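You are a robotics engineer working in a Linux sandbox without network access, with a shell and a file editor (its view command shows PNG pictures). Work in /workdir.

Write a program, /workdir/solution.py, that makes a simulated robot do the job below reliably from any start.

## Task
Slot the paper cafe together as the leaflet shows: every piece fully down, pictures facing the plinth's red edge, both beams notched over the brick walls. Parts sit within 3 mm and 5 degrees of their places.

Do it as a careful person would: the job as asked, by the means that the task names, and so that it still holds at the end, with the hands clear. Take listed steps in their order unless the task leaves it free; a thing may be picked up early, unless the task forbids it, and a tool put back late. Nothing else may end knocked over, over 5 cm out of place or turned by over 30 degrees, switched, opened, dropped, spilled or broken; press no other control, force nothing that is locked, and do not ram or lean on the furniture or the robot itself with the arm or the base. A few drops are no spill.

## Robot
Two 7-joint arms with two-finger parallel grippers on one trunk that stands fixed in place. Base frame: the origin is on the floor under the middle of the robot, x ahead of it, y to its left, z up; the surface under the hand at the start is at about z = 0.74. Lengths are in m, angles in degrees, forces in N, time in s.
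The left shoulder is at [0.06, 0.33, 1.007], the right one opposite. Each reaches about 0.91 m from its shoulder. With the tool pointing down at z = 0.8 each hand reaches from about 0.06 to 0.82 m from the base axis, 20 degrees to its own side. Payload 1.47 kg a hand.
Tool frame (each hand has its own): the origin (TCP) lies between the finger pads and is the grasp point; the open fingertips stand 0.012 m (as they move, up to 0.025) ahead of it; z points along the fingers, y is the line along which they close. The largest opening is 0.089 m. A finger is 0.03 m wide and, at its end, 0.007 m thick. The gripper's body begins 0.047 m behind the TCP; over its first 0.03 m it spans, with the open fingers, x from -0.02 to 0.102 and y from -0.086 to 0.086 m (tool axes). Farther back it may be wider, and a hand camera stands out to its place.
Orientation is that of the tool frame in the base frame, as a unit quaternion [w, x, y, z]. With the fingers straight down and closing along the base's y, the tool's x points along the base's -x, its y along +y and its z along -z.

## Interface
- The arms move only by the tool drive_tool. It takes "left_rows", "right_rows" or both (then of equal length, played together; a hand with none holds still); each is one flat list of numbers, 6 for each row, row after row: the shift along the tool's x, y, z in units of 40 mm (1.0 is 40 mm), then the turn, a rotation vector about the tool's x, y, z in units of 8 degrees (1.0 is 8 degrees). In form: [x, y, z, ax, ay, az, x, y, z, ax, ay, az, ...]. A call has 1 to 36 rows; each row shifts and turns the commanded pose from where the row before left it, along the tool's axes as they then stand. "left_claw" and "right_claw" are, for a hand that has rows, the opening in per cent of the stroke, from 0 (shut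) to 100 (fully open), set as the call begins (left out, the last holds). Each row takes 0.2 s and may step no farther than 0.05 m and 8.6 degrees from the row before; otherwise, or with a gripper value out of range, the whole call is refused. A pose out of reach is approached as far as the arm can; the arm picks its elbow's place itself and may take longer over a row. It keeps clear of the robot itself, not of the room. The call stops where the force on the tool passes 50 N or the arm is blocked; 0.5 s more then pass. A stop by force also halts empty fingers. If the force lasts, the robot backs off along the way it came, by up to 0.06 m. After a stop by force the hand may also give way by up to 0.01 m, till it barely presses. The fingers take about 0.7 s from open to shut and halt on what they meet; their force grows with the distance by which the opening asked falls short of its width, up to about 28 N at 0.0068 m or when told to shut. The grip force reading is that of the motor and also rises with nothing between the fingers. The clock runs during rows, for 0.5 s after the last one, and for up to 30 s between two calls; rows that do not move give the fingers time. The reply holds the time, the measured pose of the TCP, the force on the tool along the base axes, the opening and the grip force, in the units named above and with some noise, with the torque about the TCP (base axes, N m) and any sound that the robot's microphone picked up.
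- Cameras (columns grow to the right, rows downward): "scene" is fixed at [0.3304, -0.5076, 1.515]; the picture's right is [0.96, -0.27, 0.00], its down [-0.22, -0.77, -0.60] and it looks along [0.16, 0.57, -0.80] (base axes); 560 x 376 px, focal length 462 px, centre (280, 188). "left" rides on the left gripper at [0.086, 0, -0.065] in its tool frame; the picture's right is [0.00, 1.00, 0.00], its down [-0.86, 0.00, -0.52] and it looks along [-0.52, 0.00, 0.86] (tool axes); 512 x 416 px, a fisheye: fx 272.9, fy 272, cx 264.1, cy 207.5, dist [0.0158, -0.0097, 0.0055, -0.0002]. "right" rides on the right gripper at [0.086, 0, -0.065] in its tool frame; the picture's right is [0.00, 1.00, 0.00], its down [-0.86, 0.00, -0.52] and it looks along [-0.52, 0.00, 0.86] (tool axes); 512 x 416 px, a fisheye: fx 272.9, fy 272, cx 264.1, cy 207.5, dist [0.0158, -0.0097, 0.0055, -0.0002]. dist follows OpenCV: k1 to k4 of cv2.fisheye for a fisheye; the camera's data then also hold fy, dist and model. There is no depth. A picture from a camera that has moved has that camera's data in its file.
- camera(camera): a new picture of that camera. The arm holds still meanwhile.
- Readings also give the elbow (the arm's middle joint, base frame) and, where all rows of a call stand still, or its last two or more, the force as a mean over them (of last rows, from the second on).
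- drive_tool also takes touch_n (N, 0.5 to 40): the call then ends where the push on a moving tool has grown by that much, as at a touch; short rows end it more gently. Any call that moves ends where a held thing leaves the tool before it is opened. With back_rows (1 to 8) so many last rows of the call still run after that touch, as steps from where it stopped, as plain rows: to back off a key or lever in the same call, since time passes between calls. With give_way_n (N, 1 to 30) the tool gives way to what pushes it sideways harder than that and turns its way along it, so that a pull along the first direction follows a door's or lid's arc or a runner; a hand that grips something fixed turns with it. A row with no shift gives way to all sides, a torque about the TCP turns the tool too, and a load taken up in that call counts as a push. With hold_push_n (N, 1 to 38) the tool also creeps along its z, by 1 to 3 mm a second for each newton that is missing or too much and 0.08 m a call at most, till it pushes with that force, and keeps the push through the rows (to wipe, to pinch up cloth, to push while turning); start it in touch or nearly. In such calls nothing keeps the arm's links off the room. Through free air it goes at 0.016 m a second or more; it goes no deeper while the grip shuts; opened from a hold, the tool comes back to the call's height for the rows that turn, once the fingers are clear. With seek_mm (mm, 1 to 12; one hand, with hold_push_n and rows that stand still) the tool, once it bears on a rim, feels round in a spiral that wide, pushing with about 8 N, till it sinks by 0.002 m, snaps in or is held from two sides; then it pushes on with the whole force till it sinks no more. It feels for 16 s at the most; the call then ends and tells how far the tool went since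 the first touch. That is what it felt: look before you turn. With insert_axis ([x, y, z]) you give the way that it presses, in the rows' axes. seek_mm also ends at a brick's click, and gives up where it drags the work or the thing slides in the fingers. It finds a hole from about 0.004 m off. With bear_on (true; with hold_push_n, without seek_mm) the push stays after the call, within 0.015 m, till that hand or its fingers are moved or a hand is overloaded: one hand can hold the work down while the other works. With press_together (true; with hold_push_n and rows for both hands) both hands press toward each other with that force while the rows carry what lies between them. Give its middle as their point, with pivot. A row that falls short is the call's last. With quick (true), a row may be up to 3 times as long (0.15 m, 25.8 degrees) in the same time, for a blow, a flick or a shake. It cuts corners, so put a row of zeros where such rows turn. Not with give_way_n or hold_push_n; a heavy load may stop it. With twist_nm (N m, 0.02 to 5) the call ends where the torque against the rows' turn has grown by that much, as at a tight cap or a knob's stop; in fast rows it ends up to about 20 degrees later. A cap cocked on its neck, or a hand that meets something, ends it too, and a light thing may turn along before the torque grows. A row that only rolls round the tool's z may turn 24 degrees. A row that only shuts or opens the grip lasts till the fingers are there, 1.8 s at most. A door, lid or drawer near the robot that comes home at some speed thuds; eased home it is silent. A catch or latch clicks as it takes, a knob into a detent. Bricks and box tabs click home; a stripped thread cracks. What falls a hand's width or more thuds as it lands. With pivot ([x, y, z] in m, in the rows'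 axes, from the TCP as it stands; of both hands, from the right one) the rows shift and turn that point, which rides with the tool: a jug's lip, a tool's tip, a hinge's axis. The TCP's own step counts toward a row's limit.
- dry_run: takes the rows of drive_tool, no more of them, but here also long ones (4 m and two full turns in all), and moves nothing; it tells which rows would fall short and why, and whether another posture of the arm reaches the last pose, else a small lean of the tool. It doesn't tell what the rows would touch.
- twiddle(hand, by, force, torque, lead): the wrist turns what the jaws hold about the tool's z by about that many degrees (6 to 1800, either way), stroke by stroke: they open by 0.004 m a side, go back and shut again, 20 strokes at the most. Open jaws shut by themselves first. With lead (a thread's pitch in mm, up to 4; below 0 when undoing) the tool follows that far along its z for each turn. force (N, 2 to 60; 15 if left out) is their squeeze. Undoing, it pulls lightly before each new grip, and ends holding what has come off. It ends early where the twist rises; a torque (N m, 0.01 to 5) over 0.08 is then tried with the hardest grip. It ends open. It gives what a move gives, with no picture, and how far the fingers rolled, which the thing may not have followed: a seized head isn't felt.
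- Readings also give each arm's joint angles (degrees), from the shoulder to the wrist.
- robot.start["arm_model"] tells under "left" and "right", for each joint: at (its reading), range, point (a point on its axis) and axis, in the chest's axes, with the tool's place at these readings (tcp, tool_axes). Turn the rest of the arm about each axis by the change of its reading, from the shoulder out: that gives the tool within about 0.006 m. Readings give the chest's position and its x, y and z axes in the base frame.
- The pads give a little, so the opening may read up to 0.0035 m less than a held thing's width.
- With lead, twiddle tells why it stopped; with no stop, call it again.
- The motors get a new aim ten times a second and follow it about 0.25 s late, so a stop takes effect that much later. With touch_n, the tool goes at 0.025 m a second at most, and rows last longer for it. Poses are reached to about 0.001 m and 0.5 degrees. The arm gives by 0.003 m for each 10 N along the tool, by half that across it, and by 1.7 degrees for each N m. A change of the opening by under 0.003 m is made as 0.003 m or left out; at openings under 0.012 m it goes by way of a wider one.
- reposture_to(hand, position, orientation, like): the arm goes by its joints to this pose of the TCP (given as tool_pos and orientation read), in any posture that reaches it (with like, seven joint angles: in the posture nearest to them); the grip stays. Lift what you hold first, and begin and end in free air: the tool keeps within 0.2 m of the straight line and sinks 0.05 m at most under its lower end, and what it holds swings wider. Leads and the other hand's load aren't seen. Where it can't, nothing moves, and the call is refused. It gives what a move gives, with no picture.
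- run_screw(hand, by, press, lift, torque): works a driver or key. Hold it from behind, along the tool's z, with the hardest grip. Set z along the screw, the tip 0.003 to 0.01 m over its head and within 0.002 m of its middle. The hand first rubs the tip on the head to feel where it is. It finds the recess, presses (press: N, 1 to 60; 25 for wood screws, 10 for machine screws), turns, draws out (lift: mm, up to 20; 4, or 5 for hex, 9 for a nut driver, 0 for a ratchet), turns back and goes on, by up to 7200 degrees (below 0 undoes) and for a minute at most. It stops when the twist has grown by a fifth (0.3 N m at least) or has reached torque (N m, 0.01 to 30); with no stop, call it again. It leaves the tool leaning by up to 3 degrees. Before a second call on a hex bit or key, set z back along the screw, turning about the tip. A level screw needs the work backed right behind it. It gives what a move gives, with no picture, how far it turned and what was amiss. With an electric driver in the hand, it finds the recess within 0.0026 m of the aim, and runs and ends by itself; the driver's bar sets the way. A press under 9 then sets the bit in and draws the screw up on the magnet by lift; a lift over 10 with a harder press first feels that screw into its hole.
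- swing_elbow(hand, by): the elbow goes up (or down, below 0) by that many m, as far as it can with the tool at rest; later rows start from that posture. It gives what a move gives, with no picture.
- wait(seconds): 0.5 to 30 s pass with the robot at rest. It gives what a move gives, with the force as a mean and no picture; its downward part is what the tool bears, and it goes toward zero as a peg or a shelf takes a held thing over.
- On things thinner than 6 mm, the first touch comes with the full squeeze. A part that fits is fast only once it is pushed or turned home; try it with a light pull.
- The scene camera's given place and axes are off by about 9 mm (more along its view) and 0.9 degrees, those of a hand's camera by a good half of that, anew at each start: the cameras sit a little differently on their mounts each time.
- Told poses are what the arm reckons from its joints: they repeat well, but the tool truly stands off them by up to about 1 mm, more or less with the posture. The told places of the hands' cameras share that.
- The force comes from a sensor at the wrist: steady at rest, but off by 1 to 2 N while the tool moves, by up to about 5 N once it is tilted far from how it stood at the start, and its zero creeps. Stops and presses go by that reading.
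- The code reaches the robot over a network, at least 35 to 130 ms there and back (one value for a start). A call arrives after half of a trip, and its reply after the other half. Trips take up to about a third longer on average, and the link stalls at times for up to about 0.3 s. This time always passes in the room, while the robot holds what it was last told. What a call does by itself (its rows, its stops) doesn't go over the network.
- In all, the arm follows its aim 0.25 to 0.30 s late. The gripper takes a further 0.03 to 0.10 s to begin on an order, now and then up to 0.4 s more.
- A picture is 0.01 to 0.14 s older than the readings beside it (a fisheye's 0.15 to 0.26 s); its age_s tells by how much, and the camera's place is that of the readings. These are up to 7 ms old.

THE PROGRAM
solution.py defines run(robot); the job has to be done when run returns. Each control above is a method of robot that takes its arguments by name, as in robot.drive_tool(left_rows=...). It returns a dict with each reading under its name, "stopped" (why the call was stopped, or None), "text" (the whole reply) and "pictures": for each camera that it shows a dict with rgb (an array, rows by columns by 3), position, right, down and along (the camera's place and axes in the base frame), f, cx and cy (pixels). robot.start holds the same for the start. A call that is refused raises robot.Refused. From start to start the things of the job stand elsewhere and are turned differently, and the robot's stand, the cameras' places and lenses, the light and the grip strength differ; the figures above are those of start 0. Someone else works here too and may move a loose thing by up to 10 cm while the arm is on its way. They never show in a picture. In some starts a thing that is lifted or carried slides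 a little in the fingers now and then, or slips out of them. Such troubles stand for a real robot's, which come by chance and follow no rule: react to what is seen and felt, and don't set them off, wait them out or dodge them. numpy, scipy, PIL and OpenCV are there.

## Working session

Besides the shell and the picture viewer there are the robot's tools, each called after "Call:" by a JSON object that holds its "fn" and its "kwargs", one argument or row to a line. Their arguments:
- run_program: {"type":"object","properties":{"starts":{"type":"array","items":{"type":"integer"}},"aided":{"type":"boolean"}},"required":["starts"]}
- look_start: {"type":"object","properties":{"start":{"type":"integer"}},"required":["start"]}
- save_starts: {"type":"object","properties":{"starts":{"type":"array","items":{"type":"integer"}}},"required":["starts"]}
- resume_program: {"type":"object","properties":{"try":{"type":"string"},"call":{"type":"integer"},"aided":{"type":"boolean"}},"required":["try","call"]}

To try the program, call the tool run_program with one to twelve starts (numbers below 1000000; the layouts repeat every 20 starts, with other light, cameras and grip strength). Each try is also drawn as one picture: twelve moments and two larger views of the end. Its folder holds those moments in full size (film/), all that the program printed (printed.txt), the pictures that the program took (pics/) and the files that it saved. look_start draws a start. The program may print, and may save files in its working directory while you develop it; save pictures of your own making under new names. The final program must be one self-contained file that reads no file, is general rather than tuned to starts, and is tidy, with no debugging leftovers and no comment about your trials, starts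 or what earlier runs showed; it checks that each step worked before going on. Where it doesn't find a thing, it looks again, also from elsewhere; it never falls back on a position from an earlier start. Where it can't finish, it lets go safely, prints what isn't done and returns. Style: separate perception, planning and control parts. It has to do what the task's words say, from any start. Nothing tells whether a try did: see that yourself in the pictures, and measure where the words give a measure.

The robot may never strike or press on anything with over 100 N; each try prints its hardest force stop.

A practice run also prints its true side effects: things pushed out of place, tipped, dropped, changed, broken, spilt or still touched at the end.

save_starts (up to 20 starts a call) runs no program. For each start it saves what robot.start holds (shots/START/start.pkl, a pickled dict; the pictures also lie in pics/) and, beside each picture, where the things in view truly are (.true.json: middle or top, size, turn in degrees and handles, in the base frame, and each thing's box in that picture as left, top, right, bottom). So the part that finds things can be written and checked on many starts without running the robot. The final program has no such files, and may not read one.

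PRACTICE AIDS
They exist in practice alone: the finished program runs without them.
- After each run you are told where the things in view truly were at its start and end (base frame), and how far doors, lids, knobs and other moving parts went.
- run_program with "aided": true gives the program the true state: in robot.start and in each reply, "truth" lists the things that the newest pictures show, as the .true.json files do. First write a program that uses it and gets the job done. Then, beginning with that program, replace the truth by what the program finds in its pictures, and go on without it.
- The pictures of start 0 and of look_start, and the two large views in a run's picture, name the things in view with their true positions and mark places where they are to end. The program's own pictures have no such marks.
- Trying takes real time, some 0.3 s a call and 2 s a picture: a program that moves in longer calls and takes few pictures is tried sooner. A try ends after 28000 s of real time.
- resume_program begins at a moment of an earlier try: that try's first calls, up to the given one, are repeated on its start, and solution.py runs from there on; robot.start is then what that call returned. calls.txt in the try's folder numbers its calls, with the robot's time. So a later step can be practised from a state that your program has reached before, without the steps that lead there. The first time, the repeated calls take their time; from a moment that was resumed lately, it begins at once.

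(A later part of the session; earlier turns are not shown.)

```bash
cd /workdir; cat src/4_planning*
```

```text
# ---------------------------------------------------------------------------------------------
# Planning: the robot's shape and reach, paths, viewpoints and grasps
# ---------------------------------------------------------------------------------------------

FULL_GAP, GRASP_GAP, RELEASE_GAP, PAD = 89, 18, 12, 16
UPPER_ARM, FOREARM, WRIST_OFFSET, HAND_LENGTH = 297, 351, 76, 247
SAG, LIFT, HOVER = 26, 42, 32


def fingertip(gap):
    """How far the fingertips stand ahead of the tool's origin: they swing back as they open."""
    return 24.5 - 13 * ((gap / 2 + 5) ** 2 - 25) / 2425


PALM = [box((-36, 40), (-52, 52), (-155, -47)), box((-58, -30), (-21, 21), (-122, -80)),
        box((74, 114), (-21, 21), (-100, -60)), box((38, 95), (-10, 10), (-132, -88)),
        box((-48, 48), (-48, 48), (-290, -155))]
SLEEVE = [box((-48, 48), (-48, 48), (-FOREARM, 40))]


def hand_solids(gap, shut_to=None):
    """The hand, with the room that its fingers sweep if they shut to a smaller gap."""
    shut_to = gap if shut_to is None else shut_to
    tip = fingertip(shut_to)
    return [box((-PAD, PAD), (side * shut_to / 2, side * (gap / 2 + thick)), (tip - back, tip - front))
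            for thick, front, back in ((7, 0, 12), (12, 12, 42), (20, 42, 47), (31, 47, 54), (47, 54, 85))
            for side in (1, -1)] + PALM


def across(v, axis):
    return v - axis * (v * axis).sum(-1, keepdims=True)


def forearm(shoulder, tools):
    """The forearm's pose (at the wrist, z away from the raised elbow) and how far the arm is stretched."""
    axis = tools[..., :3, 2]
    above_hand, elbow = tools[..., :3, 3] - HAND_LENGTH * axis, shoulder + 200 * UP
    for _ in range(2):
        wrist = above_hand - WRIST_OFFSET * unit(across(above_hand - elbow, axis))
        stretch, span = norm(wrist - shoulder, axis=-1, keepdims=True), unit(wrist - shoulder)
        along = np.clip((stretch ** 2 + UPPER_ARM ** 2 - FOREARM ** 2) / (2 * stretch), -UPPER_ARM, UPPER_ARM)
        elbow = shoulder + span * along + unit(across(UP, span)) * np.sqrt(UPPER_ARM ** 2 - along ** 2)
    return frame(wrist, swing_to(UP, unit(wrist - elbow))), stretch[..., 0]


def swing_to(start, end):
    return unit(np.cross(start, end)) * np.degrees(np.arccos(np.clip(end @ start, -1, 1)))[..., None]


def strain(shoulder, tools, spare=1):
    """How awkward tool poses are for an arm: infinite beyond its limits, less some room to spare."""
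    pose, stretch = forearm(shoulder, tools)
    x, y, z = np.moveaxis((pose[..., None, :3, 2] @ tools[..., :3, :3])[..., 0, :], -1, 0)
    roll_room, bend = np.degrees(abs(np.arctan2(y, -x))), np.degrees(np.arccos(np.clip(z, -1, 1)))
    tilt = np.degrees(np.arccos(np.clip(-tools[..., 2, 2], -1, 1)))
    possible = ((stretch < 642 - 8 * spare) & (stretch > 170 + 20 * spare) & (roll_room > 8 + 10 * spare)
                & (bend > 12 + 8 * spare) & (bend < 150 - 10 * spare) & (tilt < 105))
    crossing = np.maximum(abs(tools[..., 1, 3] - shoulder[1]) - 300, 0)
    cost = (tilt / 45) ** 2 + np.maximum(stretch - 570, 0) / 80 + np.maximum(40 - roll_room, 0) / 50 + crossing / 300
    return np.where(possible, cost, np.inf)


def within_reach(shoulder, tool):
    """The pose, drawn towards the shoulder as far as that is needed."""
    towards = unit(across(shoulder - tool[:3, 3], UP))
    poses = frame(np.arange(0, 200, 8)[:, None] * towards) @ tool
    return poses[np.argmax(forearm(shoulder, poses)[1] < 630)]


def glide(shoulder, waypoints, step, turn):
    """Poses along waypoints, the first left out. The hand never rolls through the stop of its last joint."""
    tools = np.array(waypoints)
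    swing = swing_to(-UP, tools[:, :3, 2])
    camera_side = (frame(turn=-swing) @ tools)[:, :2, 0]
    elbow_side = (frame(turn=-swing) @ forearm(shoulder, tools)[0])[:, :2, 2]
    stop = np.degrees(np.arctan2(elbow_side[:, 1], elbow_side[:, 0]))
    yaw = stop + (np.degrees(np.arctan2(-camera_side[:, 1], -camera_side[:, 0])) - stop) % 360
    states, legs = np.column_stack([tools[:, :3, 3], swing, yaw]), []
    for start, end, length in zip(states, states[1:], np.broadcast_to(step, len(states) - 1)):
        change = end - start
        count = int(max(norm(change[:3]) / length, (norm(change[3:6]) + abs(change[6])) / turn)) + 1
        leg = np.linspace(start, end, count + 1)[1:]
        legs.append(nudge(leg[:, :6]) @ spin(z=leg[:, 6]) @ DOWN)
    return legs


# tool: its pose on the piece as it closes; grip: the same once closed; gap and width: the opening before and
# after; bite: how far the fingers overlap the piece; pitch: how far they turn it; lever: the piece's length
Grasp = namedtuple('Grasp', 'tool grip gap width bite pitch lever cost')


def face_grasps(art, angles, pitches):
    """Grasps by the two faces, from some angles round the outline. Pitched ones scoop under an edge."""
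    points, grasps = art.points[::7, :2], []
    for angle in angles:
        inward = -vector(np.sin(np.radians(angle)), np.cos(np.radians(angle)))
        sideways = vector(inward[1], -inward[0])
        deep, wide = points @ inward, (points - points.mean(0) * (0, 1)) @ sideways
        for offset in np.arange(-96, 97, 6 if art.width < 100 else 12):
            band = deep[abs(wide - offset) < PAD - 1]
            if not wide.min() + 4 < offset < wide.max() - 4:
                continue
            spot = inward * band.min() + sideways * (offset + points.mean(0)[1] * sideways[1])
            edge = frame((*spot, 0), (0, 0, 180 - angle)) @ spin(x=-90)
            for bite, pitch, roll in itertools.product((6, 9, *range(13, 38, 4)), pitches, (0, 180)):
                area = (band < band.min() + bite).sum() * 7 / art.SCALE ** 2
                if area > max(110, 13 * bite) and (not pitch or bite in (6, 9, 13)):
                    slope, lever = np.radians(pitch), deep.max() - band.min()
                    gap = GRASP_GAP + 4 * round(bite * np.tan(abs(slope)) / 4)
                    aside = np.sign(pitch) * (gap - THICKNESS * np.cos(slope)) / 2
                    cost = 10 / np.sqrt(bite) + 25 / np.sqrt(area) + abs(pitch) / 15 + abs(offset) / 25
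                    grasps.append((edge, roll, aside, gap, bite, pitch, lever, cost))
    edge, roll, aside, gap, bite, pitch, lever, cost = map(np.array, zip(*grasps))
    rolled, ahead = edge @ spin(z=roll), bite - fingertip(gap)
    return Grasp(rolled @ spin(x=pitch) @ shift(y=aside, z=ahead), rolled @ shift(z=ahead),
                 gap, np.full(len(gap), THICKNESS), bite, pitch, lever, cost)


def edge_grasps(art):
    """Pinches across two opposite edges, for a piece that lies flat."""
    points, grasps = art.points[::3], []
    for heading in (0, 90):
        along, wide = carry(spin(z=-heading), points)[:, :2].T
        for offset in np.arange(along.min() - 8, along.max() + 9, 2):
            band = abs(along - offset) < PAD - 1
            low, high = wide[band].min(), wide[band].max()
            sides = [along[band & (abs(wide - limit) < 1.2)] for limit in (low, high)]
            contact = min(side.max() for side in sides) - max(side.min() for side in sides)
            if high - low > 82 or contact < 6 or np.ptp(wide[abs(along - offset) < PAD + 2]) > high - low + 3:
                continue
            width = 2 * round((high - low) / 2)
            for flip, roll, bite in itertools.product((0, 180), (0, 180), (2.0, 4.0, 7.0)):
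                tool = (spin(z=heading) @ shift(offset, (low + high) / 2) @ spin(y=flip) @ spin(z=roll)
                        @ shift(z=bite - THICKNESS / 2 - fingertip(width)))
                cost = 4 + 3 / bite + 6 / contact + abs(offset - along.mean()) / 60
                grasps.append((tool, tool, min(width + 12, FULL_GAP), width, bite, 0, 0, cost))
    return grasps and Grasp(*map(np.array, zip(*grasps)))


def pick_out(grasps, index):
    return Grasp(*(field[index] for field in grasps))


def batches(costs, size):
    """The indices of the finite costs, cheapest first, some at a time."""
    order = np.argsort(costs)[:np.isfinite(costs).sum()]
    return [order[first:first + size] for first in range(0, len(order), size)]


def approach(tools, grasps):
    """The poses from which a hand closes in on grasps: one well back, one just outside the piece's edge."""
    entry = tools @ along_piece(grasps, -grasps.bite - 5)
    return entry @ shift(z=-np.maximum(20 - grasps.bite, 7)), entry


def along_piece(grasps, distance):
    """A tool's shift towards the middle of the piece that it is to take."""
    slope = np.radians(grasps.pitch)
    return shift(y=distance * np.sin(slope), z=distance * np.cos(slope))


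def scoop(tool, grasp):
    """Tool poses that tip a piece up about its far edge until it lies along the fingers."""
    angles = np.radians(grasp.pitch) * np.array([1, 0.75, 0.5, 0.25, 0])
    y, z = np.sin(angles[0]) - np.sin(angles), np.cos(angles[0]) - np.cos(angles)
    return tool @ shift(y=grasp.lever * y[1:], z=grasp.lever * z[1:])


class Scene:
    """All that is known to stand on the table."""

    def __init__(self):
        self.pieces = cafe_pieces()
        self.kit = kit_solids(self.pieces)
        self.unsurveyed = [box((x - 10, x + 10), (y - half, y + half), (BOARD_TOP, 100)) for x, y, half in RAILS]

    def others(self, but):
        return [piece for piece in self.pieces if piece is not but and piece.pose is not None]

    def missing(self):
        return [piece for piece in self.pieces if piece.pose is None]

    def piece_solids(self, but=None):
        return [solid for piece in self.others(but) for solid in moved(piece.pose, piece.art.solids)]

    def solids(self, but=None):
        return [TABLE, *self.kit, *self.piece_solids(but)]

    def obstacles(self, but=None):
        return [*self.solids(but), LEAFLET, *self.unsurveyed]

    def drawn(self, but=None):
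        return [*self.kit, *(moved(piece.pose, [piece.art.drawn])[0] for piece in self.others(but))]


def load_solids(arm):
    return moved(inv(arm.grip), arm.held.art.solids) if arm.held else []


def arm_solids(shoulder, tool, hand):
    return moved(tool, hand) + moved(forearm(shoulder, tool)[0], SLEEVE)


class Planner:
    """Plans for arms in a scene. It reads the arms' state and moves nothing."""

    def __init__(self, scene):
        self.scene, self.grasp_sets = scene, {}

    def room(self, arm, tools, movers, mind_other=True):
        """For each tool pose, how much room each part has beyond its margin from each obstacle."""
        rooms = [gaps(tools, movers, [*self.scene.obstacles(), *arm.columns], 8) - 5]
        if mind_other:
            other = arm.other
            parts = arm_solids(other.shoulder, other.pose, hand_solids(other.gap) + load_solids(other))
            rooms += [gaps(tools, movers, parts, 24) - 20, gaps(forearm(arm.shoulder, tools)[0], SLEEVE, parts, 24) - 20]
        return np.concatenate([room.reshape(len(tools), -1) for room in rooms], 1)

    def routes(self, arm, goal, gap):
        """Free ways to a goal, the lowest first. A carried piece is given room to sag in the fingers."""
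        start, load = arm.pose, load_solids(arm)
        sagged = [solid for part in (0.5, 1) for solid in moved(frame(-start[2, :3] * SAG * part), load)]
        movers = hand_solids(max(gap, arm.gap), min(gap, arm.gap)) + load + sagged
        if self.room(arm, goal[None], hand_solids(gap) + load).min() < -19:
            return
        allowed = np.minimum(self.room(arm, np.array([start, goal]), movers).min(0), 0) - 0.5
        for way in self.ways(arm, start, goal):
            way = [pose for before, pose in zip([start, *way], way) if pose is goal or sum(apart(before, pose)) > 1]
            tools = np.concatenate(glide(arm.shoulder, [start, *way], 8, 4))
            if np.isfinite(strain(arm.shoulder, tools[2:], 0)).all() and (self.room(arm, tools, movers) > allowed).all():
                yield way

    @staticmethod
    def ways(arm, start, goal):
        def lifted(pose, height):
            return within_reach(arm.shoulder, shift(z=max(height - pose[2, 3], 0)) @ pose)

        yield [goal]
        for rise in (0, 15, 35, 60, 90, 130):
            height = max(start[2, 3], goal[2, 3]) + rise
            first, last = lifted(start, height), lifted(goal, height)
            low = lifted(start, start[2, 3] + 12)
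            for lane in goal[0, 3] + np.array([0, -20, 20, -45, 45] if arm.held else []):
                entry = frame((lane - goal[0, 3], start[1, 3] - goal[1, 3], 0)) @ last
                yield [first, within_reach(arm.shoulder, entry), shift(x=lane - goal[0, 3]) @ last, last, goal]
            yield [first, last, goal]
            yield [low, first, last, goal]
        yield [lifted(start, 200), arm.home, lifted(goal, 200), goal]

    def viewpoints(self, arm, points, faces, distance, gap, near=None, earlier=(), but=None):
        """Tool poses from which the arm's camera sees the points, and the plinth if it can; the best first.
        Faces are the directions that the points are best seen from; earlier cameras are kept away from."""
        count, middle, near = 8000, points.mean(0), arm.pose if near is None else near
        turns = frame(turn=RANDOM.normal(size=(count, 3)) * (22, 22, 0)) @ spin(z=RANDOM.uniform(0, 360, count))
        sight = unit(vector(*RANDOM.uniform(-0.5, 0.5, (2, count)), 1)) * RANDOM.uniform(*distance, (count, 1))
        tools = turns @ DOWN
        tools[:, :3, 3] = middle - (tools @ arm.mount @ frame(sight))[:, :3, 3]
        tools[0] = arm.pose
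        cameras = (tools @ arm.mount)[:, :3, 3]
        bearing, away = unit(cameras - middle), norm(cameras - middle, axis=-1)
        quality = ((1 + (bearing @ np.transpose(faces)).max(-1)) / 2) ** 3 * np.minimum(distance[0] / away, 1)
        for camera in earlier:
            quality *= np.minimum(norm(bearing - unit(camera - middle), axis=-1) / 0.8, 1)
        travel, turn = apart(near, tools)
        cost = 0.12 * strain(arm.shoulder, tools) + travel / 2000 + turn / 1200
        roomy, free = moved(np.eye(4), hand_solids(gap, 0) + load_solids(arm), 5), []
        for batch in batches(cost - quality, 400):
            free += list(batch[self.room(arm, tools[batch], roomy).min(-1) > 0])
            if len(free) > 150:
                break
        if not free:
            return []
        tools, hand = tools[free], hand_solids(gap) + load_solids(arm)
        blocking = self.scene.solids(but) + moved(arm.other.pose, hand_solids(arm.other.gap), 2)
        corners = vector(*combinations(range(-3, 5), range(-5, 6, 2)), 0.1) * SQUARE
        seen, chequer = (visible(arm.mount, tools, spots, hand, blocking) for spots in (points, corners))
        share = seen.mean(-1) / max(seen.mean(-1).max(), 0.05)
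        chequer &= unit(cameras[free, None] - corners)[..., 2] > 0.45
        bonus = np.minimum(chequer.sum(-1) / 16, 1) * (0.3 if norm(middle[:2]) < 130 else 0.1)
        return tools[np.argsort(cost[free] - quality[free] * share ** 2 - bonus)][:20]

    def grasps_of(self, art):
        """The grasps that can seat a cutout, and all those that can pick it up."""
        if art not in self.grasp_sets:
            sets = [face_grasps(art, range(0, 360, 15), (0, 15, -15, 28, -28, 38, -38, 48, -48)), edge_grasps(art)]
            every = Grasp(*map(np.concatenate, zip(*filter(None, sets))))
            self.grasp_sets[art] = tuple(pick_out(grasps, gaps(grasps.grip, PALM, art.solids, 5).min((1, 2)) > 4)
                                         for grasps in (face_grasps(art, (0, 10, -10, 20, -20, 30, -30), [0]), every))
        return self.grasp_sets[art]

    def seating(self, arm, piece, grips, margin=1.5):
        """For each grip: the cost of seating the piece with it (infinite if that can't be done), and the seat."""
        costs = np.full((len(piece.seats), len(grips)), np.inf)
        for cost, seat in zip(costs, piece.seats):
            tools = seat @ grips
            high = shift(z=piece.depth + HOVER) @ tools
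            cost[:] = np.maximum(strain(arm.shoulder, tools), strain(arm.shoulder, high))
            cost += 1.5 * (seat is not piece.seat and not piece.art.tab)
            cost += np.where((abs(grips[:, 2, 1]) > 0.99) & (grips[:, 1, 2] < -0.7), 0, np.inf)
            cost += np.maximum(abs((grips @ shift(z=12))[:, 0, 3]) - max(piece.art.tab / 2, 12), 0) / 8
            index = np.nonzero(np.isfinite(cost))[0]
            for pose in (tools, tools @ shift(z=-25), high):
                if len(index):
                    room = gaps(pose[index], hand_solids(RELEASE_GAP), self.scene.obstacles(piece), 4).min((1, 2))
                    cost[index] += np.where(room > margin, (4 - room) / 8, np.inf)
        return costs.min(0), np.array(piece.seats)[costs.argmin(0)]

    def reaching(self, arm, piece, pose, grasps, extra=()):
        """For each grasp: the cost of taking the piece at a pose with it, infinite if the hand doesn't fit."""
        tools, obstacles = pose @ grasps.tool, [*self.scene.obstacles(piece), *extra]
        (before, entry), after = approach(tools, grasps), shift(z=LIFT) @ tools
        cost = np.max([strain(arm.shoulder, poses) for poses in (tools, before, after)], 0)
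        for gap, width in set(zip(grasps.gap, grasps.width)):
            for poses, shut_to in ((tools, width), (entry, gap), (before, gap), (after, width)):
                index = np.nonzero(np.isfinite(cost) & (grasps.gap == gap) & (grasps.width == width))[0]
                if len(index):
                    room = gaps(poses[index], hand_solids(gap, shut_to), obstacles, 4).min((1, 2))
                    cost[index] += np.where(room > 0.2, (4 - room) / 6, np.inf)
        return cost

    def takeovers(self, taker, piece, grip, width):
        """The seating grasps that leave the giver's hand room, the best first."""
        grasps = self.grasps_of(piece.art)[0]
        giver = moved(grip, hand_solids(min(width + 12, FULL_GAP), width))
        room = np.min([gaps(tools, hand_solids(GRASP_GAP + 6, THICKNESS), giver, 6).min((1, 2))
                       for tools in (grasps.tool, approach(grasps.tool, grasps)[0])], 0)
        grasps = pick_out(grasps, room > 3)
        cost = grasps.cost + self.seating(taker, piece, grasps.grip)[0] if len(grasps.cost) else grasps.cost
        return pick_out(grasps._replace(cost=cost), np.argsort(cost)[:np.isfinite(cost).sum()])

    def grasp(self, arms, piece, pose, whim=0):
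        """The best arm and grasp for a piece at a pose: one that can seat it, else one to hand it over from.
        Whim varies the choice, so that what has failed isn't simply repeated."""
        options = []
        for direct, grasps in zip((True, False), self.grasps_of(piece.art)):
            for arm in arms:
                bound = grasps.cost + strain(arm.shoulder, pose @ grasps.tool) + whim * RANDOM.random(len(grasps.cost))
                found = 0
                for index in batches(bound, 300):
                    batch = pick_out(grasps, index)
                    cost = bound[index] + self.reaching(arm, piece, pose, batch)
                    seating, seats = self.seating(arm, piece, batch.grip)
                    seating += apart(pose @ batch.grip, seats @ batch.grip)[1] / 400
                    for i in np.argsort(cost + (seating if direct else np.minimum(seating, 8)))[:12]:
                        grasp = pick_out(batch, i)
                        if np.isfinite(cost[i]) and not direct and not arm.other.held:
                            onward = self.takeovers(arm.other, piece, grasp.grip, grasp.width).cost
                            seating[i] = min(seating[i], 2 + onward.min(initial=np.inf))
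                        if np.isfinite(cost[i] + seating[i]):
                            options.append((cost[i] + seating[i], arm, grasp))
                            found += 1
                    if found >= 12:
                        break
            if options and min(option[0] for option in options) < 9:
                break
        return min(options, key=lambda option: option[0])[1:] if options else None

    def meetings(self, giver, taker):
        """Pairs of tool poses at which one hand can take a piece over from the other, the best first."""
        count, piece = 12000, giver.held
        grasps = self.takeovers(taker, piece, giver.grip, giver.gap)
        if not len(grasps.cost):
            return
        grasps = pick_out(grasps, np.minimum(RANDOM.geometric(0.12, count), len(grasps.cost)) - 1)
        between = (giver.shoulder + taker.shoulder) / 2 * (1, 1, 0)
        middles = between + RANDOM.uniform((270, -130, 60), (480, 130, 220), (count, 3))
        poses = frame(middles, Rotation.random(count, RANDOM).as_rotvec(degrees=True)) @ inv(piece.art.centre)
        gives, takes = poses @ giver.grip, poses @ grasps.tool
        spread = (forearm(giver.shoulder, gives)[0] - forearm(taker.shoulder, takes)[0])[:, 1, 3] * giver.side
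        cost = grasps.cost + np.maximum(250 - spread, 0) / 60 + middles[:, 2] / 150
        for arm, tools in ((giver, gives), (taker, takes)):
            cost += np.maximum(strain(arm.shoulder, tools, 2.5), strain(arm.shoulder, tools @ shift(z=-50), 2))
        cost += apart(giver.pose, gives)[1] / 200
        for i in np.argsort(cost)[:min(np.isfinite(cost).sum(), 150)]:
            holding, taking = hand_solids(giver.gap) + load_solids(giver), hand_solids(GRASP_GAP + 6)
            if (self.room(giver, gives[i, None], moved(np.eye(4), holding, 20), False).min() > 0
                    and self.room(taker, takes[i, None], moved(np.eye(4), taking, 15), False).min() > 0
                    and gaps(np.eye(4)[None], arm_solids(giver.shoulder, gives[i], PALM[-1:]),
                             arm_solids(taker.shoulder, takes[i], PALM[-1:])).min() > 35):
                yield gives[i], takes[i]


def resting_places(arm):
    """Tool poses that hold the arm's load just over the strips between the rails, the nearest first."""
    rim = carry(arm.load, arm.held.art.rim)
    spots = vector(*combinations((-78, -8, 75), (-270, -220, -170, 170, 220, 270)), 15)
    offsets = spots - (*rim.mean(0)[:2], rim[:, 2].min())
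    return frame(offsets[np.argsort(norm(offsets, axis=-1))]) @ arm.pose


def visible(mount, tools, points, hand, blocking):
    """Which points the camera on a hand sees from each tool pose."""
    x, y, z = np.moveaxis(carry(inv(tools @ mount), points), -1, 0)
    seen = (np.hypot(x, y) < 1.15 * z) & (abs(y) < 0.8 * z)
    for solids, origins, spots in ((hand, mount[:3, 3], carry(inv(tools), points)),
                                   (blocking, (tools @ mount)[:, None, :3, 3], points)):
        rays, distance = unit(spots - origins), norm(spots - origins, axis=-1)
        for solid in solids:
            seen &= strike(solid, origins, rays)[0] > distance - 2
    return seen


def next_poke(misses):
    """Where (along and across a slot) to try next: the spot most likely to fit, given where it didn't."""
    play, spots = np.array([1.3, 0.4]), vector(*combinations(np.arange(-2, 2.1, 0.25), np.arange(-4, 4.1, 0.4)))
    odds = np.exp(-0.5 * norm(spots / (0.65, 1.5), axis=-1) ** 2)

    def fits(at):
        return np.prod(1 / (1 + np.exp((abs(spots - at) - 1) / 0.2)), -1)

    for miss in misses:
        odds *= 1 - 0.9 * fits(miss / play)
    return max(spots, key=lambda spot: odds @ fits(spot)) * play
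```

```bash
cd /workdir; cat src/5_control*
```

```text
# ---------------------------------------------------------------------------------------------
# Control: one arm's moves, each checked against its readings
# ---------------------------------------------------------------------------------------------

CLEAR_HEIGHT = 230
POSTURE = [0, -30, 0, 135, 0, 70, -130]


class Setback(Exception):
    """A step did not work. What is known of the scene has been updated, and the job can go on."""


class Shortfall(Setback):
    """An arm met nothing, but did not get where it was sent."""


class Arm:
    """An arm with its hand and camera. Poses are in the kit's frame, as this arm's own camera finds it."""

    def __init__(self, robot, name, readings):
        self.robot, self.name, self.readings = robot, name, readings
        self.side = 1 if name == 'left' else -1
        self.other, self.held, self.grip, self.width = None, None, None, 0
        self.kit, self.chest = np.eye(4), frame(np.multiply(readings['chest position'], 1000))
        self.mount = inv(self.measured()) @ View(robot.start['pictures'][name]).told
        self.take_bearings()

    def read(self, key):
        return np.array(self.readings[f'{self.name}_{key}'], float)

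    def measured(self):
        turn = Rotation.from_quat(np.roll(self.read('orientation'), -1)).as_rotvec(degrees=True)
        return frame(1000 * self.read('tool_pos'), turn)

    def take_bearings(self):
        """Rows count from the commanded pose, which isn't told: aim is an estimate of it, doubt its variance."""
        self.aim, self.doubt = self.measured(), 1.0

    @property
    def pose(self):
        return inv(self.kit) @ self.measured()

    @property
    def gap(self):
        return 1000 * float(self.read('finger_gap'))

    @property
    def load(self):
        """The pose of the piece in the hand."""
        return self.pose @ inv(self.grip)

    @property
    def shoulder(self):
        return (inv(self.kit) @ self.chest @ shift(60, 330 * self.side))[:3, 3]

    @property
    def home(self):
        return inv(self.kit) @ self.chest @ frame((310, 370 * self.side, 30), (0, 0, 30 * self.side)) @ DOWN

    @property
    def columns(self):
        return moved(inv(self.kit) @ self.chest, [box((-20, 140), (250 * side, 410 * side), (-300, 100)) for side in (1, -1)])

    def rows(self, waypoints, step, turn=8.3, pause=1):
        at, rows = inv(self.kit) @ self.aim, []
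        for leg in glide(self.shoulder, [at, *waypoints], step, turn):
            steps = six_of(inv(np.concatenate([at[None], leg[:-1]])) @ leg) / (40, 40, 40, 8, 8, 8)
            rows, at = [*rows, *steps, *np.zeros((pause, 6))], leg[-1]
        return rows

    def can_follow(self, waypoints):
        try:
            reply = self.robot.dry_run(**{f'{self.name}_rows': np.ravel(self.rows(waypoints, 150, 40, 0)).tolist()})
        except self.robot.Refused:
            return False
        return 'fall short' not in reply['text']

    def play(self, rows, gap=None, touch=None):
        """Plays rows. Returns whether they ended at a touch; raises Setback at any other stop."""
        options = {} if gap is None else {f'{self.name}_claw': min(100 * gap / FULL_GAP, 100)}
        if touch:
            options['touch_n'] = touch
        for first in range(0, len(rows), 36):
            options[f'{self.name}_rows'] = np.ravel(rows[first:first + 36]).tolist()
            reply = self.robot.drive_tool(**options)
            self.readings.update(reply)
            stopped = reply['stopped']
            if stopped:
                self.take_bearings()
            if self.held and (self.gap < max(1.2, self.width - 6) or 'left the tool' in (stopped or '')):
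                self.take_bearings()
                self.held.lose(self.load)
                self.held = None
                raise Setback('it slipped out of the fingers')
            if stopped and not (touch and 'was asked' in stopped):
                raise Setback(f'the {self.name} arm was stopped: {stopped}')
            if stopped:
                return True
        return False

    def drive(self, waypoints, step=45, gap=None, touch=None, pressing=False):
        """Goes through waypoints and makes sure that it has arrived. Returns whether it stopped at a touch."""
        if self.play(self.rows(waypoints, step, pause=0 if touch else 1), gap, touch):
            return True
        goal, before = self.kit @ waypoints[-1], self.aim
        distance, angle = apart(goal, self.measured())
        self.aim = goal
        if distance > (8 if pressing else 3) or angle > 3:
            self.take_bearings()
            raise Shortfall(f'the {self.name} arm fell short of its goal')
        if not pressing:
            self.doubt += (apart(before, goal)[0] / 150) ** 2
            trust = self.doubt / (self.doubt + 1)
            self.aim = goal @ nudge(trust * six_of(inv(goal) @ self.measured()))
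            self.doubt *= 1 - trust
        return False

    def step_by(self, offset, step, **options):
        return self.drive([frame(offset) @ inv(self.kit) @ self.aim], step, **options)

    def set_gap(self, gap):
        self.play(np.zeros((4, 6)), gap)

    def close_in(self, tool, grasp):
        """Brings the open fingers round a piece, gently. Returns whether they got there."""
        if grasp.width > THICKNESS:
            return self.feel_down(tool, grasp)
        if grasp.pitch:
            return self.scoop_up(tool, grasp)
        return not self.drive([tool], 5, touch=6) or apart(tool, self.pose)[0] < max(2, grasp.bite / 3)

    def feel_down(self, tool, grasp):
        """Sets the fingertips beside a flat piece, so that they just skim what it lies on as they shut."""
        advance = fingertip(grasp.width) - fingertip(grasp.gap)
        touched = self.drive([tool @ shift(z=-7), tool @ shift(z=advance + 2)], (4, 1.3), touch=4, pressing=True)
        depth = (inv(tool) @ self.pose)[2, 3] + grasp.bite - advance
        if touched and advance > 1.2:
            self.step_by((0.7 - advance) * tool[:3, 2], 2, pressing=True)
        return depth > 0.5

    def scoop_up(self, tool, grasp):
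        """Slides one finger under an edge, clamps the edge, and tips the piece up until it lies along the fingers."""
        entry = approach(tool, grasp)[1]
        if self.drive([entry], 2, touch=4, pressing=True):
            if apart(entry, self.pose)[0] > 4:
                return False
            self.step_by(-tool[:3, 2], 2, pressing=True)
        self.drive([self.pose @ along_piece(grasp, grasp.bite + 8)], 2, touch=4, pressing=True)
        self.set_gap(0)
        if self.gap < 1.8:
            return False
        self.drive(list(scoop(self.pose, grasp)), 6)
        return True

    def close_on(self, piece, grip, width):
        self.set_gap(0)
        if not max(1.8, width - 6) < self.gap < 1.06 * width + 2:
            return False
        self.held, self.grip, self.width, piece.pose = piece, grip, self.gap, None
        return True

    def release(self, gap):
        self.held = None
        self.set_gap(gap)

    def wound_up(self):
        return (abs(self.read('joint angles') - POSTURE)[[0, 2, 4]] > 50).any()

    def rise(self):
        """Goes straight up until it is clear of all that stands on the table."""
        self.play(self.rows([shift(z=max(CLEAR_HEIGHT - self.pose[2, 3], 0)) @ self.pose], 15))
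        self.take_bearings()
        if self.pose[2, 3] < CLEAR_HEIGHT - 40:
            raise Setback(f'the {self.name} arm cannot rise')

    def unfold(self):
        """Goes home by its joints, into the elbow-up posture that the planner assumes."""
        home = self.kit @ self.home
        self.readings.update(self.robot.reposture_to(
            hand=self.name, position=(home[:3, 3] / 1000).tolist(), like=POSTURE,
            orientation=np.roll(Rotation.from_matrix(home[:3, :3]).as_quat(), 1).tolist()))
        self.take_bearings()

    def view(self):
        view = View(self.robot.camera(camera=self.name)['pictures'][self.name])
        view.pose = self.pose @ self.mount
        return view

    def lower(self, seat, path, step, touch):
        """Takes the held piece through poses relative to its seat, until it touches. Returns where its foot is."""
        self.drive(list(seat @ np.array(path) @ self.grip), step, touch=touch, pressing=True)
        return (inv(seat) @ self.load)[:3, 3]

    def insert(self, seat):
        """Feels the held piece's tab into its slot. Returns whether it has gone down."""
        misses = []
        for _ in range(5):
            along, over = next_poke(misses)
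            above, inside, beyond = shift(along, np.array([TAB_DEPTH + 4, 6, -5]), over)
            if misses:
                self.drive([seat @ above @ self.grip], 10)
            foot = self.lower(seat, [above, inside, beyond], (5, 1.3, 2), 4.5)
            if 2 < foot[1] < TAB_DEPTH - 3:
                foot = self.lower(seat, [beyond], 1.3, 7)
            if foot[1] < 4.5:
                return foot[1] > -3.5
            misses.append(foot[[0, 2]])
        return False

    def straddle(self, seat, tops):
        """Notches the held beam over two walls whose tops stand off along it. The first wall is caught with the
        beam tilted and drawn into line with the second; then both are stood upright. Returns whether it is down."""
        (first, second), tilt = tops, spin(z=-3)
        path = [shift(first, 2 * NOTCH_DEPTH + 7) @ tilt, shift(first, 8.5) @ tilt, shift(second, 8.5) @ tilt,
                shift(second, 4), shift(0, 3), shift(0, -5)]
        foot = self.lower(seat, path, (5, 2, 2, 1.3, 1.5, 1.5), 3.5)
        if 2 < foot[1] < 4.5 or abs(foot[0]) > 1 and foot[1] < 4.5:
            foot = self.lower(seat, [shift(0, foot[1]), path[-1]], 1.3, 6)
        return -3.5 < foot[1] < 4.5
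```

```bash
cd /workdir; cat src/6_job*
```

```text
# ---------------------------------------------------------------------------------------------
# The job
# ---------------------------------------------------------------------------------------------

ATTEMPTS, FRONT = 16, unit(np.array([-1, 0, 0.85]))
PLINTH_PLAY, CAMERA_PLAY = np.array([2, 2, 1, 0.2, 0.2, 0.3]), np.array([8, 8, 8, 1.5, 1.5, 1.5])
CALIBRATION_POSES = [  # x, y, z, yaw and pitch of the left tool; the right one's are their mirror image
    (-70, 90, 130, 10, -20), (10, 0, 150, 25, 0), (-90, 10, 120, 85, 0), (20, 20, 120, 95, 0),
    (-20, 60, 100, 110, 22), (-30, -20, 120, 135, -18), (-30, 90, 130, 170, 0), (-10, 0, 120, 200, 15)]


def face_sides(art, pose):
    """Directions to look at a piece from: before its print, somewhat from above and from the robot's side."""
    normals = [pose[:3, 2], -pose[:3, 2]] if art.both_sides else [pose[:3, 2]]
    return unit(np.array(normals) + (-0.25, 0, 0.7))


class Builder:
    def __init__(self, robot):
        self.robot, self.scene = robot, Scene()
        self.planner, self.kit_swatch = Planner(self.scene), kit_swatch(self.scene.kit)
        readings = dict(robot.start)
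        self.arms = left, right = Arm(robot, 'left', readings), Arm(robot, 'right', readings)
        left.other, right.other = right, left

    # Getting about

    def travel(self, arm, goal, gap=None):
        """Takes a free way to a goal. Fingers open widely only once they are there."""
        on_the_way = arm.gap if gap is None or gap > arm.gap + 8 else gap
        for way in itertools.islice(self.planner.routes(arm, goal, on_the_way), 5):
            if arm.can_follow(way):
                try:
                    arm.drive(way, 30 if arm.held else 45, gap if on_the_way == gap else None)
                except Shortfall:
                    return False
                if gap not in (None, on_the_way):
                    arm.set_gap(gap)
                return True
        return False

    def go(self, arm, goal, gap=None):
        if not self.travel(arm, goal, gap):
            self.park(arm)
            if not self.travel(arm, goal, gap):
                raise Setback(f'the {arm.name} arm finds no free way')

    def park(self, arm, make_room=True):
        """Takes an arm home, and unwinds it if its joints have drifted."""
        if apart(arm.pose, arm.home)[0] > 20 and not self.travel(arm, arm.home):
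            if make_room:
                self.park(arm.other, False)
            if not self.travel(arm, arm.home):
                arm.rise()
                arm.unfold()
        if arm.wound_up():
            arm.unfold()

    # Looking

    def look(self, arm, sought=None):
        """A picture, set against the scene without the sought piece. It also keeps track of the plinth."""
        view = arm.view()
        kit = fit_plinth(view, np.eye(4), PLINTH_PLAY, 3)
        if kit is not None:
            view.pose, arm.kit = inv(kit) @ view.pose, arm.kit @ nudge(six_of(kit) * (1, 1, 1, 0, 0, 1))
        hands = [solid for each in self.arms for solid in moved(each.pose, hand_solids(each.gap), 1.5)]
        view.expect(self.scene.drawn(sought), hands)
        return view

    def aim_camera(self, arm, sought, points, faces, distance, gap=FULL_GAP, near=None, earlier=()):
        """Moves the camera to where it sees the points well."""
        cameras, gap = [view.pose[:3, 3] for view in earlier], None if arm.held else gap
        for _ in range(2):
            for goal in self.planner.viewpoints(arm, points, faces, distance, gap or arm.gap, near, cameras, sought):
                if sum(apart(goal, arm.pose)) < 0.1 and arm.gap > (gap or 0) - 3 or self.travel(arm, goal, gap):
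                    return
            self.park(arm, False)
        raise Setback(f'the {arm.name} camera finds no place to look from')

    def observe(self, arm, sought, *where, **options):
        self.aim_camera(arm, sought, *where, **options)
        view = self.look(arm, sought)
        if view.misfit > 0.15:
            self.relocate(arm)
        return view

    def relocate(self, arm):
        """Looks at the whole board from high over the red edge, in case it has been moved."""
        views, points = [], vector(*combinations((-110, -60, 0), (-180, -60, 0, 60, 180)), 1)
        while len(views) < 3:
            self.aim_camera(arm, None, points, [FRONT], (300, 380), earlier=views)
            views.append(arm.view())
            rough = find_kit(self.kit_swatch, views, np.eye(4), 130, 25)
            kit = fit_plinth(views[-1], level(rough.pose), 2 * PLINTH_PLAY, 5)
            if kit is not None and rough.sure(0):
                if apart(kit, np.eye(4))[0] < 3:
                    return
                for each in self.arms:
                    each.kit = each.kit @ level(kit)
                raise Setback('the board has been moved')

    def observe_piece(self, arm, piece, pose, nearest=150, **options):
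        nearest = max(nearest, 1.2 * piece.art.width)
        faces = options.pop('faces', face_sides(piece.art, pose))
        points = carry(pose, piece.art.rough.points[::2])
        points = points[np.argsort(points[:, 2])[len(points) // 3:]]
        return self.observe(arm, piece, points, faces, (nearest, nearest + 100), **options)

    def locate_kit(self):
        """Finds the kit roughly, in the first pictures or else from other lookouts."""
        def pictures():
            yield from self.robot.start['pictures'].values()
            yield self.robot.camera(camera='scene')['pictures']['scene']
            for arm, ahead in itertools.product(self.arms, (0, 150)):
                arm.drive([shift(ahead, -arm.side * 200, 30) @ arm.home @ spin(y=-15, z=arm.side * 25)])
                yield self.robot.camera(camera=arm.name)['pictures'][arm.name]
                arm.drive([arm.home])

        table = frame((500, 0, 740 - TABLE_TOP))
        for picture in pictures():
            found = find_kit(self.kit_swatch, [View(picture)], table, 260, 180)
            if found.sure(0):
                for arm in self.arms:
                    arm.kit = found.pose
                return
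        raise Setback('the plinth is nowhere to be seen')

    def calibrate(self, arm):
        """Learns from views of the plinth how the camera sits on the hand, and where the kit is."""
        sightings, told = [], arm.mount
        for number, (x, y, z, yaw, pitch) in enumerate(2 * CALIBRATION_POSES):
            if number >= len(CALIBRATION_POSES) and len(sightings) >= 7:
                break
            goal = frame((x, arm.side * y, z + 30 * (number // len(CALIBRATION_POSES))), (0, 0, arm.side * yaw)) @ spin(y=pitch) @ DOWN
            if not self.travel(arm, within_reach(arm.shoulder, goal), RELEASE_GAP):
                continue
            view = arm.view()
            rough = find_kit(self.kit_swatch, [view], np.eye(4), *((8, 1) if sightings else (130, 25)))
            kit = fit_plinth(view, rough.pose, CAMERA_PLAY, 5)
            if kit is not None and rough.sure(0):
                view.pose = inv(kit) @ view.pose
                sightings.append((arm.measured(), inv(view.pose)))
                arm.mount, arm.kit = calibrate(told, arm.kit @ level(kit), sightings)
        if len(sightings) < 5:
            raise Setback(f'the {arm.name} camera does not see the plinth well enough')

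    def survey(self):
        """Finds the pieces in the rails, and any others wherever they are."""
        for arm in self.arms:
            self.park(arm.other)
            self.calibrate(arm)
            arm.other.kit = arm.other.kit if arm.side < 0 else arm.kit
        views = []
        while len(views) < 8 and self.scene.missing():
            for arm in self.arms[::-1]:
                self.park(arm.other)
                for ahead in (True, False):
                    rails = [(x, y, half) for x, y, half in RAILS if y * arm.side >= 0 and (x > 0) == ahead]
                    points = np.array([(x, y + along, 10) for x, y, half in rails for along in np.linspace(-half, half, 9)])
                    views.append(self.observe(arm, None, points, [FRONT], (220, 300), earlier=views[:-3]))
            self.identify(views)
        for piece in self.scene.missing():
            self.attempt(self.search, piece)
        self.scene.unsurveyed = []

    def identify(self, views):
        """Tells which piece stands where in the rails, the largest first."""
        for piece in sorted(self.scene.missing(), key=lambda piece: -len(piece.art.points)):
            found = find_in_rails(piece.art, views, moved(np.eye(4), self.scene.piece_solids(), 2))
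            if found.sure():
                piece.pose = found.pose
        left, right = self.brick_walls()
        if left.pose is not None and right.pose is not None and left.pose[1, 3] < right.pose[1, 3]:
            left.pose, right.pose = right.pose, left.pose

    def brick_walls(self):
        return [piece for piece in self.scene.pieces if 'brick' in piece.name]

    def under_beam(self, piece):
        """Whether a piece is a wall that cannot be lifted without pulling a beam off."""
        beams = [each for each in self.scene.pieces if not each.art.tab and each.near_seat(each.pose, 20, 20)]
        return bool(beams) and piece in self.brick_walls() and piece.near_seat(piece.pose, 15, 15)

    def search(self, piece):
        """Looks for a piece that may lie anyhow: where it was last known, then all over the board."""
        art, known = piece.art, self.scene.unsurveyed
        slots = [each.slot for each in self.scene.pieces if each.art.tab]
        supports = moved(np.eye(4), self.scene.solids(), -0.3)
        sides = unit(COMPASS + 0.85 * UP)
        patches = sorted(vector(*combinations((-70, 100), (-250, 0, 250)), 0), key=lambda p: norm(p - piece.last_seen))
        try:
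            for number, around in enumerate([piece.last_seen * (1, 1, 0), *patches]):
                arm = min(self.free_arms(), key=lambda arm: norm(arm.shoulder - around))
                height = 125 if art.width > 100 else max(art.width, art.height)
                self.scene.unsurveyed = known + moved(frame(around), [box((-110, 110), (-110, 110), (0, height))])
                self.park(arm.other)
                views, area = [], around + vector(*combinations((-70, 0, 70), (-70, 0, 70)), 10)
                for _ in range(4):
                    views.append(self.observe(arm, piece, area, sides, (230, 310), earlier=views))
                    views[-1].depth *= views[-1].familiar
                found = find_anywhere(art, views, supports, slots, around, 130)
                if found.gain < (0.05 if number else -0.05):
                    continue
                piece.pose, self.scene.unsurveyed = found.pose, known
                faces = unit(np.array([found.pose[:3, 2], -found.pose[:3, 2]]) + 0.5 * UP)
                for _ in range(2):
                    views.append(self.observe_piece(arm, piece, found.pose, faces=faces, earlier=views[4:]))
                    views[-1].depth *= views[-1].familiar
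                found = find_anywhere(art, views, supports, slots, (found.pose @ art.centre)[:3, 3], 60, [found.pose])
                piece.pose = found.pose if found.sure(0.6) else None
                if piece.pose is not None:
                    return
        finally:
            self.scene.unsurveyed = known
        piece.attempts += ATTEMPTS // 3
        raise Setback('it is nowhere to be seen')

    def measure_grip(self, arm, near=None):
        """Has the other camera see how the piece lies in the hand: it may have slid down. Returns that view."""
        piece, pose, pinched = arm.held, arm.load, arm.width > 2 * THICKNESS
        own = self.look(arm)
        faces = face_sides(piece.art, pose) if near is None else np.array([pose[:3, 2], -pose[:3, 2]])
        pads = frame((arm.grip @ shift(z=fingertip(arm.width) - 5))[:3, 3] * (1, 1, 0))
        down, views = across(-UP, pose[:3, 2]), [own] if pinched else []
        for _ in range(3):
            guesses = frame(np.arange(0, 1 if pinched else 30, 4)[:, None] * down) @ arm.load
            views.append(self.observe_piece(arm.other, piece, guesses[len(guesses) // 4], 170, faces=faces, near=near,
                                            earlier=views[pinched:]))
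            doubt = (6, 6, 3, 8, 8, 8) if pinched else (4, 4, 0, 0, 0, 6)
            found = find_near(piece.art, views, guesses, doubt, pads, 4)
            if found.sure(0.05, 0.6 - 0.07 * len(views)):
                arm.grip = inv(found.pose) @ arm.pose
                return views[-1]
        raise Setback('it cannot be made out in the hand')

    @staticmethod
    def check(piece, views):
        """Sights a piece at its seat: fully down, unless the pictures fit clearly better otherwise."""
        seat = piece.nearest_seat()
        down = find_near(piece.art, views, seat, (1 if piece.art.tab else 6, 0, 0, LEAN, 0, 0))
        free = find_near(piece.art, views, [down.pose, seat @ shift(y=4)], (2, 3, 0, LEAN, 0, 4), slack=2)
        return down if down.gain > free.gain - 0.04 * free.cover else free

    def examine(self, piece, observer):
        """Sees how a piece stands in its seat. Anything amiss is seen from two sides before it is believed."""
        seat, views = piece.nearest_seat(), []
        while len(views) < 3:
            views.append(self.observe_piece(observer, piece, seat, 170, earlier=views))
            found = self.check(piece, views)
            if found.sure(0.06, 0.66 - 0.08 * len(views)):
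                piece.pose = found.pose
                if len(views) > 1 or piece.seated():
                    return
        piece.lose(seat)
        raise Setback('it is not in its seat')

    # Handling

    def free_arms(self):
        return [arm for arm in self.arms if not arm.held]

    def choose_grasp(self, piece, arms):
        choice = self.planner.grasp(arms, piece, piece.pose, whim=0.3 * (piece.attempts - 1))
        if choice is None:
            piece.lose(piece.pose)
            raise Setback('no hand can get at it')
        return choice

    def look_before_taking(self, arm, piece, grasp):
        """Makes sure that a piece still stands in its rail, and sees exactly where."""
        place, views = piece.upright(), []
        while len(views) < 2:
            views.append(self.observe_piece(arm, piece, place, 130, gap=grasp.gap, earlier=views,
                                            near=approach(place @ grasp.tool, grasp)[0]))
            found = find_near(piece.art, views, place, (12, 0, 3, LEAN, 0, 0))
            if found.sure():
                piece.pose = found.pose
                return
        piece.lose(place)
        raise Setback('it is no longer where it stood')

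    def take(self, piece):
        """Closes a hand on a piece, and returns that arm."""
        arm, grasp = self.choose_grasp(piece, self.free_arms())
        self.park(arm.other)
        if piece.in_rail():
            self.look_before_taking(arm, piece, grasp)
            arm, grasp = self.choose_grasp(piece, [arm])
        pose, tool, upright = piece.pose, piece.pose @ grasp.tool, piece.upright() @ grasp.tool
        self.go(arm, approach(tool, grasp)[0], grasp.gap)
        if arm.close_in(tool, grasp):
            if apart(tool, upright)[1] > 0.5 and not grasp.pitch:
                arm.drive([upright @ inv(tool) @ arm.pose], 5)
            if arm.close_on(piece, grasp.grip, grasp.width):
                return arm
        piece.lose(pose)
        arm.set_gap(grasp.gap)
        arm.step_by(-(grasp.bite + 15) * tool[:3, 2], 10)
        raise Setback('the fingers missed it')

    def fetch(self, piece):
        self.take(piece).step_by((0, 0, LIFT), 10)

    def reseat(self, piece):
        """Brings a piece home that rides high or askew in its seat."""
        seat, arm = piece.nearest_seat(), self.take(piece)
        arm.lower(seat, [shift(y=max((inv(seat) @ arm.load)[1, 3], 1)), shift(y=-4)], 1.3, 7)
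        self.let_go(arm, seat)

    def let_go(self, arm, seat):
        """Releases a seated piece, and has the other camera see how it stands."""
        piece = arm.held
        piece.pose = seat
        arm.release(RELEASE_GAP)
        arm.step_by((0, 0, TAB_DEPTH + HOVER), 15)
        self.examine(piece, arm if arm.other.held else arm.other)

    def place(self, arm, seat):
        """Carries the held piece over its seat, sees how it hangs, and puts it in."""
        piece, hover = arm.held, shift(z=arm.held.depth + HOVER) @ seat
        tops = None if piece.art.tab else self.wall_tops(arm.other, seat)
        if apart(hover, arm.load)[0] > 30:
            self.park(arm.other)
        self.go(arm, hover @ arm.grip)
        self.measure_grip(arm)
        if not (arm.insert(seat) if piece.art.tab else arm.straddle(seat, tops)):
            arm.step_by((0, 0, (hover - arm.load)[2, 3]), 10)
            raise Setback('it does not go in')
        self.let_go(arm, seat)

    def wall_tops(self, observer, seat):
        """Sees how far the brick walls' tops stand off along a beam's seat, beginning at the beam's right end."""
        tops = []
        for wall in sorted(self.brick_walls(), key=lambda wall: -(inv(seat) @ wall.seat)[0, 3]):
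            self.examine(wall, observer)
            top = shift(y=wall.art.height - NOTCH_DEPTH)
            tops.append((wall.pose @ top - wall.nearest_seat() @ top)[:3, 3] @ seat[:3, 0])
        return tops

    def hand_over(self, giver):
        """Passes a piece to the other hand, which takes it in a way that can seat it."""
        taker, piece = giver.other, giver.held
        self.park(taker)
        for gives, takes in itertools.islice(self.planner.meetings(giver, taker), 15):
            if taker.can_follow([takes @ shift(z=-50), takes]) and self.travel(giver, gives):
                break
        else:
            self.set_down(giver)
            raise Setback('the hands cannot meet')
        self.measure_grip(giver, near=takes @ shift(z=-50))
        pose, grasps = giver.load, self.planner.takeovers(taker, piece, giver.grip, giver.gap)
        cost = grasps.cost + strain(taker.shoulder, pose @ grasps.tool) + apart(takes, pose @ grasps.tool)[1] / 40
        for i in np.argsort(cost)[:min(np.isfinite(cost).sum(), 6)]:
            grasp = pick_out(grasps, i)
            if self.travel(taker, approach(pose @ grasp.tool, grasp)[0], GRASP_GAP + 6):
                break
        else:
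            raise Setback('the other hand cannot get at it')
        before = taker.pose
        if not (taker.close_in(pose @ grasp.tool, grasp) and taker.close_on(piece, grasp.grip, THICKNESS)):
            taker.drive([before], 10, GRASP_GAP + 6)
            raise Setback('the other hand missed it')
        giver.release(min(giver.gap + 12, FULL_GAP))
        giver.step_by(-50 * giver.pose[:3, 2], 15)

    def set_down(self, arm):
        """Lowers the held piece onto a free part of the board until it touches, and lets go."""
        for _ in range(2):
            goals = resting_places(arm)
            free = self.planner.room(arm, goals, hand_solids(arm.gap + 12) + load_solids(arm)).min(-1) > 0
            if any(self.travel(arm, goal) for goal in goals[free & np.isfinite(strain(arm.shoulder, goals))]):
                break
            self.park(arm)
        arm.step_by((0, 0, TABLE_TOP - arm.pose[2, 3]), 4, touch=4, pressing=True)
        arm.held.lose(arm.load)
        arm.release(min(arm.gap + 12, FULL_GAP))
        arm.step_by((0, 0, 80), 20)

    # The order of work

    def advance(self, piece):
        """Takes the next step that brings a piece towards its seat."""
        holder = next((arm for arm in self.arms if arm.held is piece), None)
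        if holder:
            (cost,), (seat,) = self.planner.seating(holder, piece, holder.grip[None], -1.5)
            if np.isfinite(cost):
                self.place(holder, seat)
            else:
                self.hand_over(holder)
        elif piece.pose is None:
            self.search(piece)
        elif piece.in_slot() or self.under_beam(piece):
            self.reseat(piece)
        else:
            self.fetch(piece)

    def attempt(self, step, piece):
        piece.attempts += 1
        try:
            step(piece)
        except (Setback, self.robot.Refused) as reason:
            print(f'{piece.name}: {reason}')

    def needs_work(self, piece):
        borne = piece.art.tab or all(wall.seated() for wall in self.brick_walls())
        return borne and not piece.seated() and piece.attempts < ATTEMPTS

    def inspect(self, pieces):
        """Looks pieces over once more, in case later steps have disturbed them."""
        views, points = [], vector(*combinations((-50, 10, 60), (-70, 0, 70), (20, 90)))
        for arm in self.arms:
            self.park(arm.other)
            views.append(self.observe(arm, None, points, [unit(np.array([-1, 0.35 * arm.side, 0.6]))], (230, 300)))
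        for piece in list(filter(Piece.seated, pieces)):
            for view in views:
                view.expect(self.scene.drawn(piece), moved(view.pose @ inv(arm.mount), hand_solids(FULL_GAP), 6))
            found = self.check(piece, views)
            if found.cover > 0.15 and (found.likeness < 0.35 or not piece.near_seat(found.pose, 2.2, 4.5)):
                self.attempt(partial(self.examine, observer=arm), piece)

    def assemble(self, pieces):
        while piece := next(filter(self.needs_work, pieces), None):
            self.attempt(self.advance, piece)
            for arm in self.arms:
                if arm.held and arm.held.attempts >= ATTEMPTS:
                    self.set_down(arm)

    def prepare(self):
        for arm in sorted(self.arms, key=lambda arm: arm.read('joint angles')[6]):
            arm.unfold()
        self.locate_kit()
        self.survey()

    def build(self):
        """The inside is finished and checked first, as the brick walls and the beams shut it in."""
        self.prepare()
        first_wall = self.scene.pieces.index(self.brick_walls()[0])
        for pieces in (self.scene.pieces[:first_wall], self.scene.pieces[first_wall:]):
            self.assemble(pieces)
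            self.inspect(pieces)
            self.assemble(pieces)

    def finish(self):
        """Empties the hands, takes them clear and tells what is left undone."""
        for arm in self.arms:
            try:
                if arm.held:
                    self.set_down(arm)
                self.park(arm)
            except (Setback, self.robot.Refused) as reason:
                print(f'The {arm.name} hand may not be clear: {reason}')
        undone = [piece.name for piece in self.scene.pieces if not piece.near_seat(piece.pose, 3, 5)]
        print('Not in place: ' + ', '.join(undone) if undone else 'The cafe is built.')


def run(robot):
    builder = Builder(robot)
    try:
        builder.build()
    except (Setback, robot.Refused) as reason:
        print(f'Cannot go on: {reason}')
    builder.finish()
```

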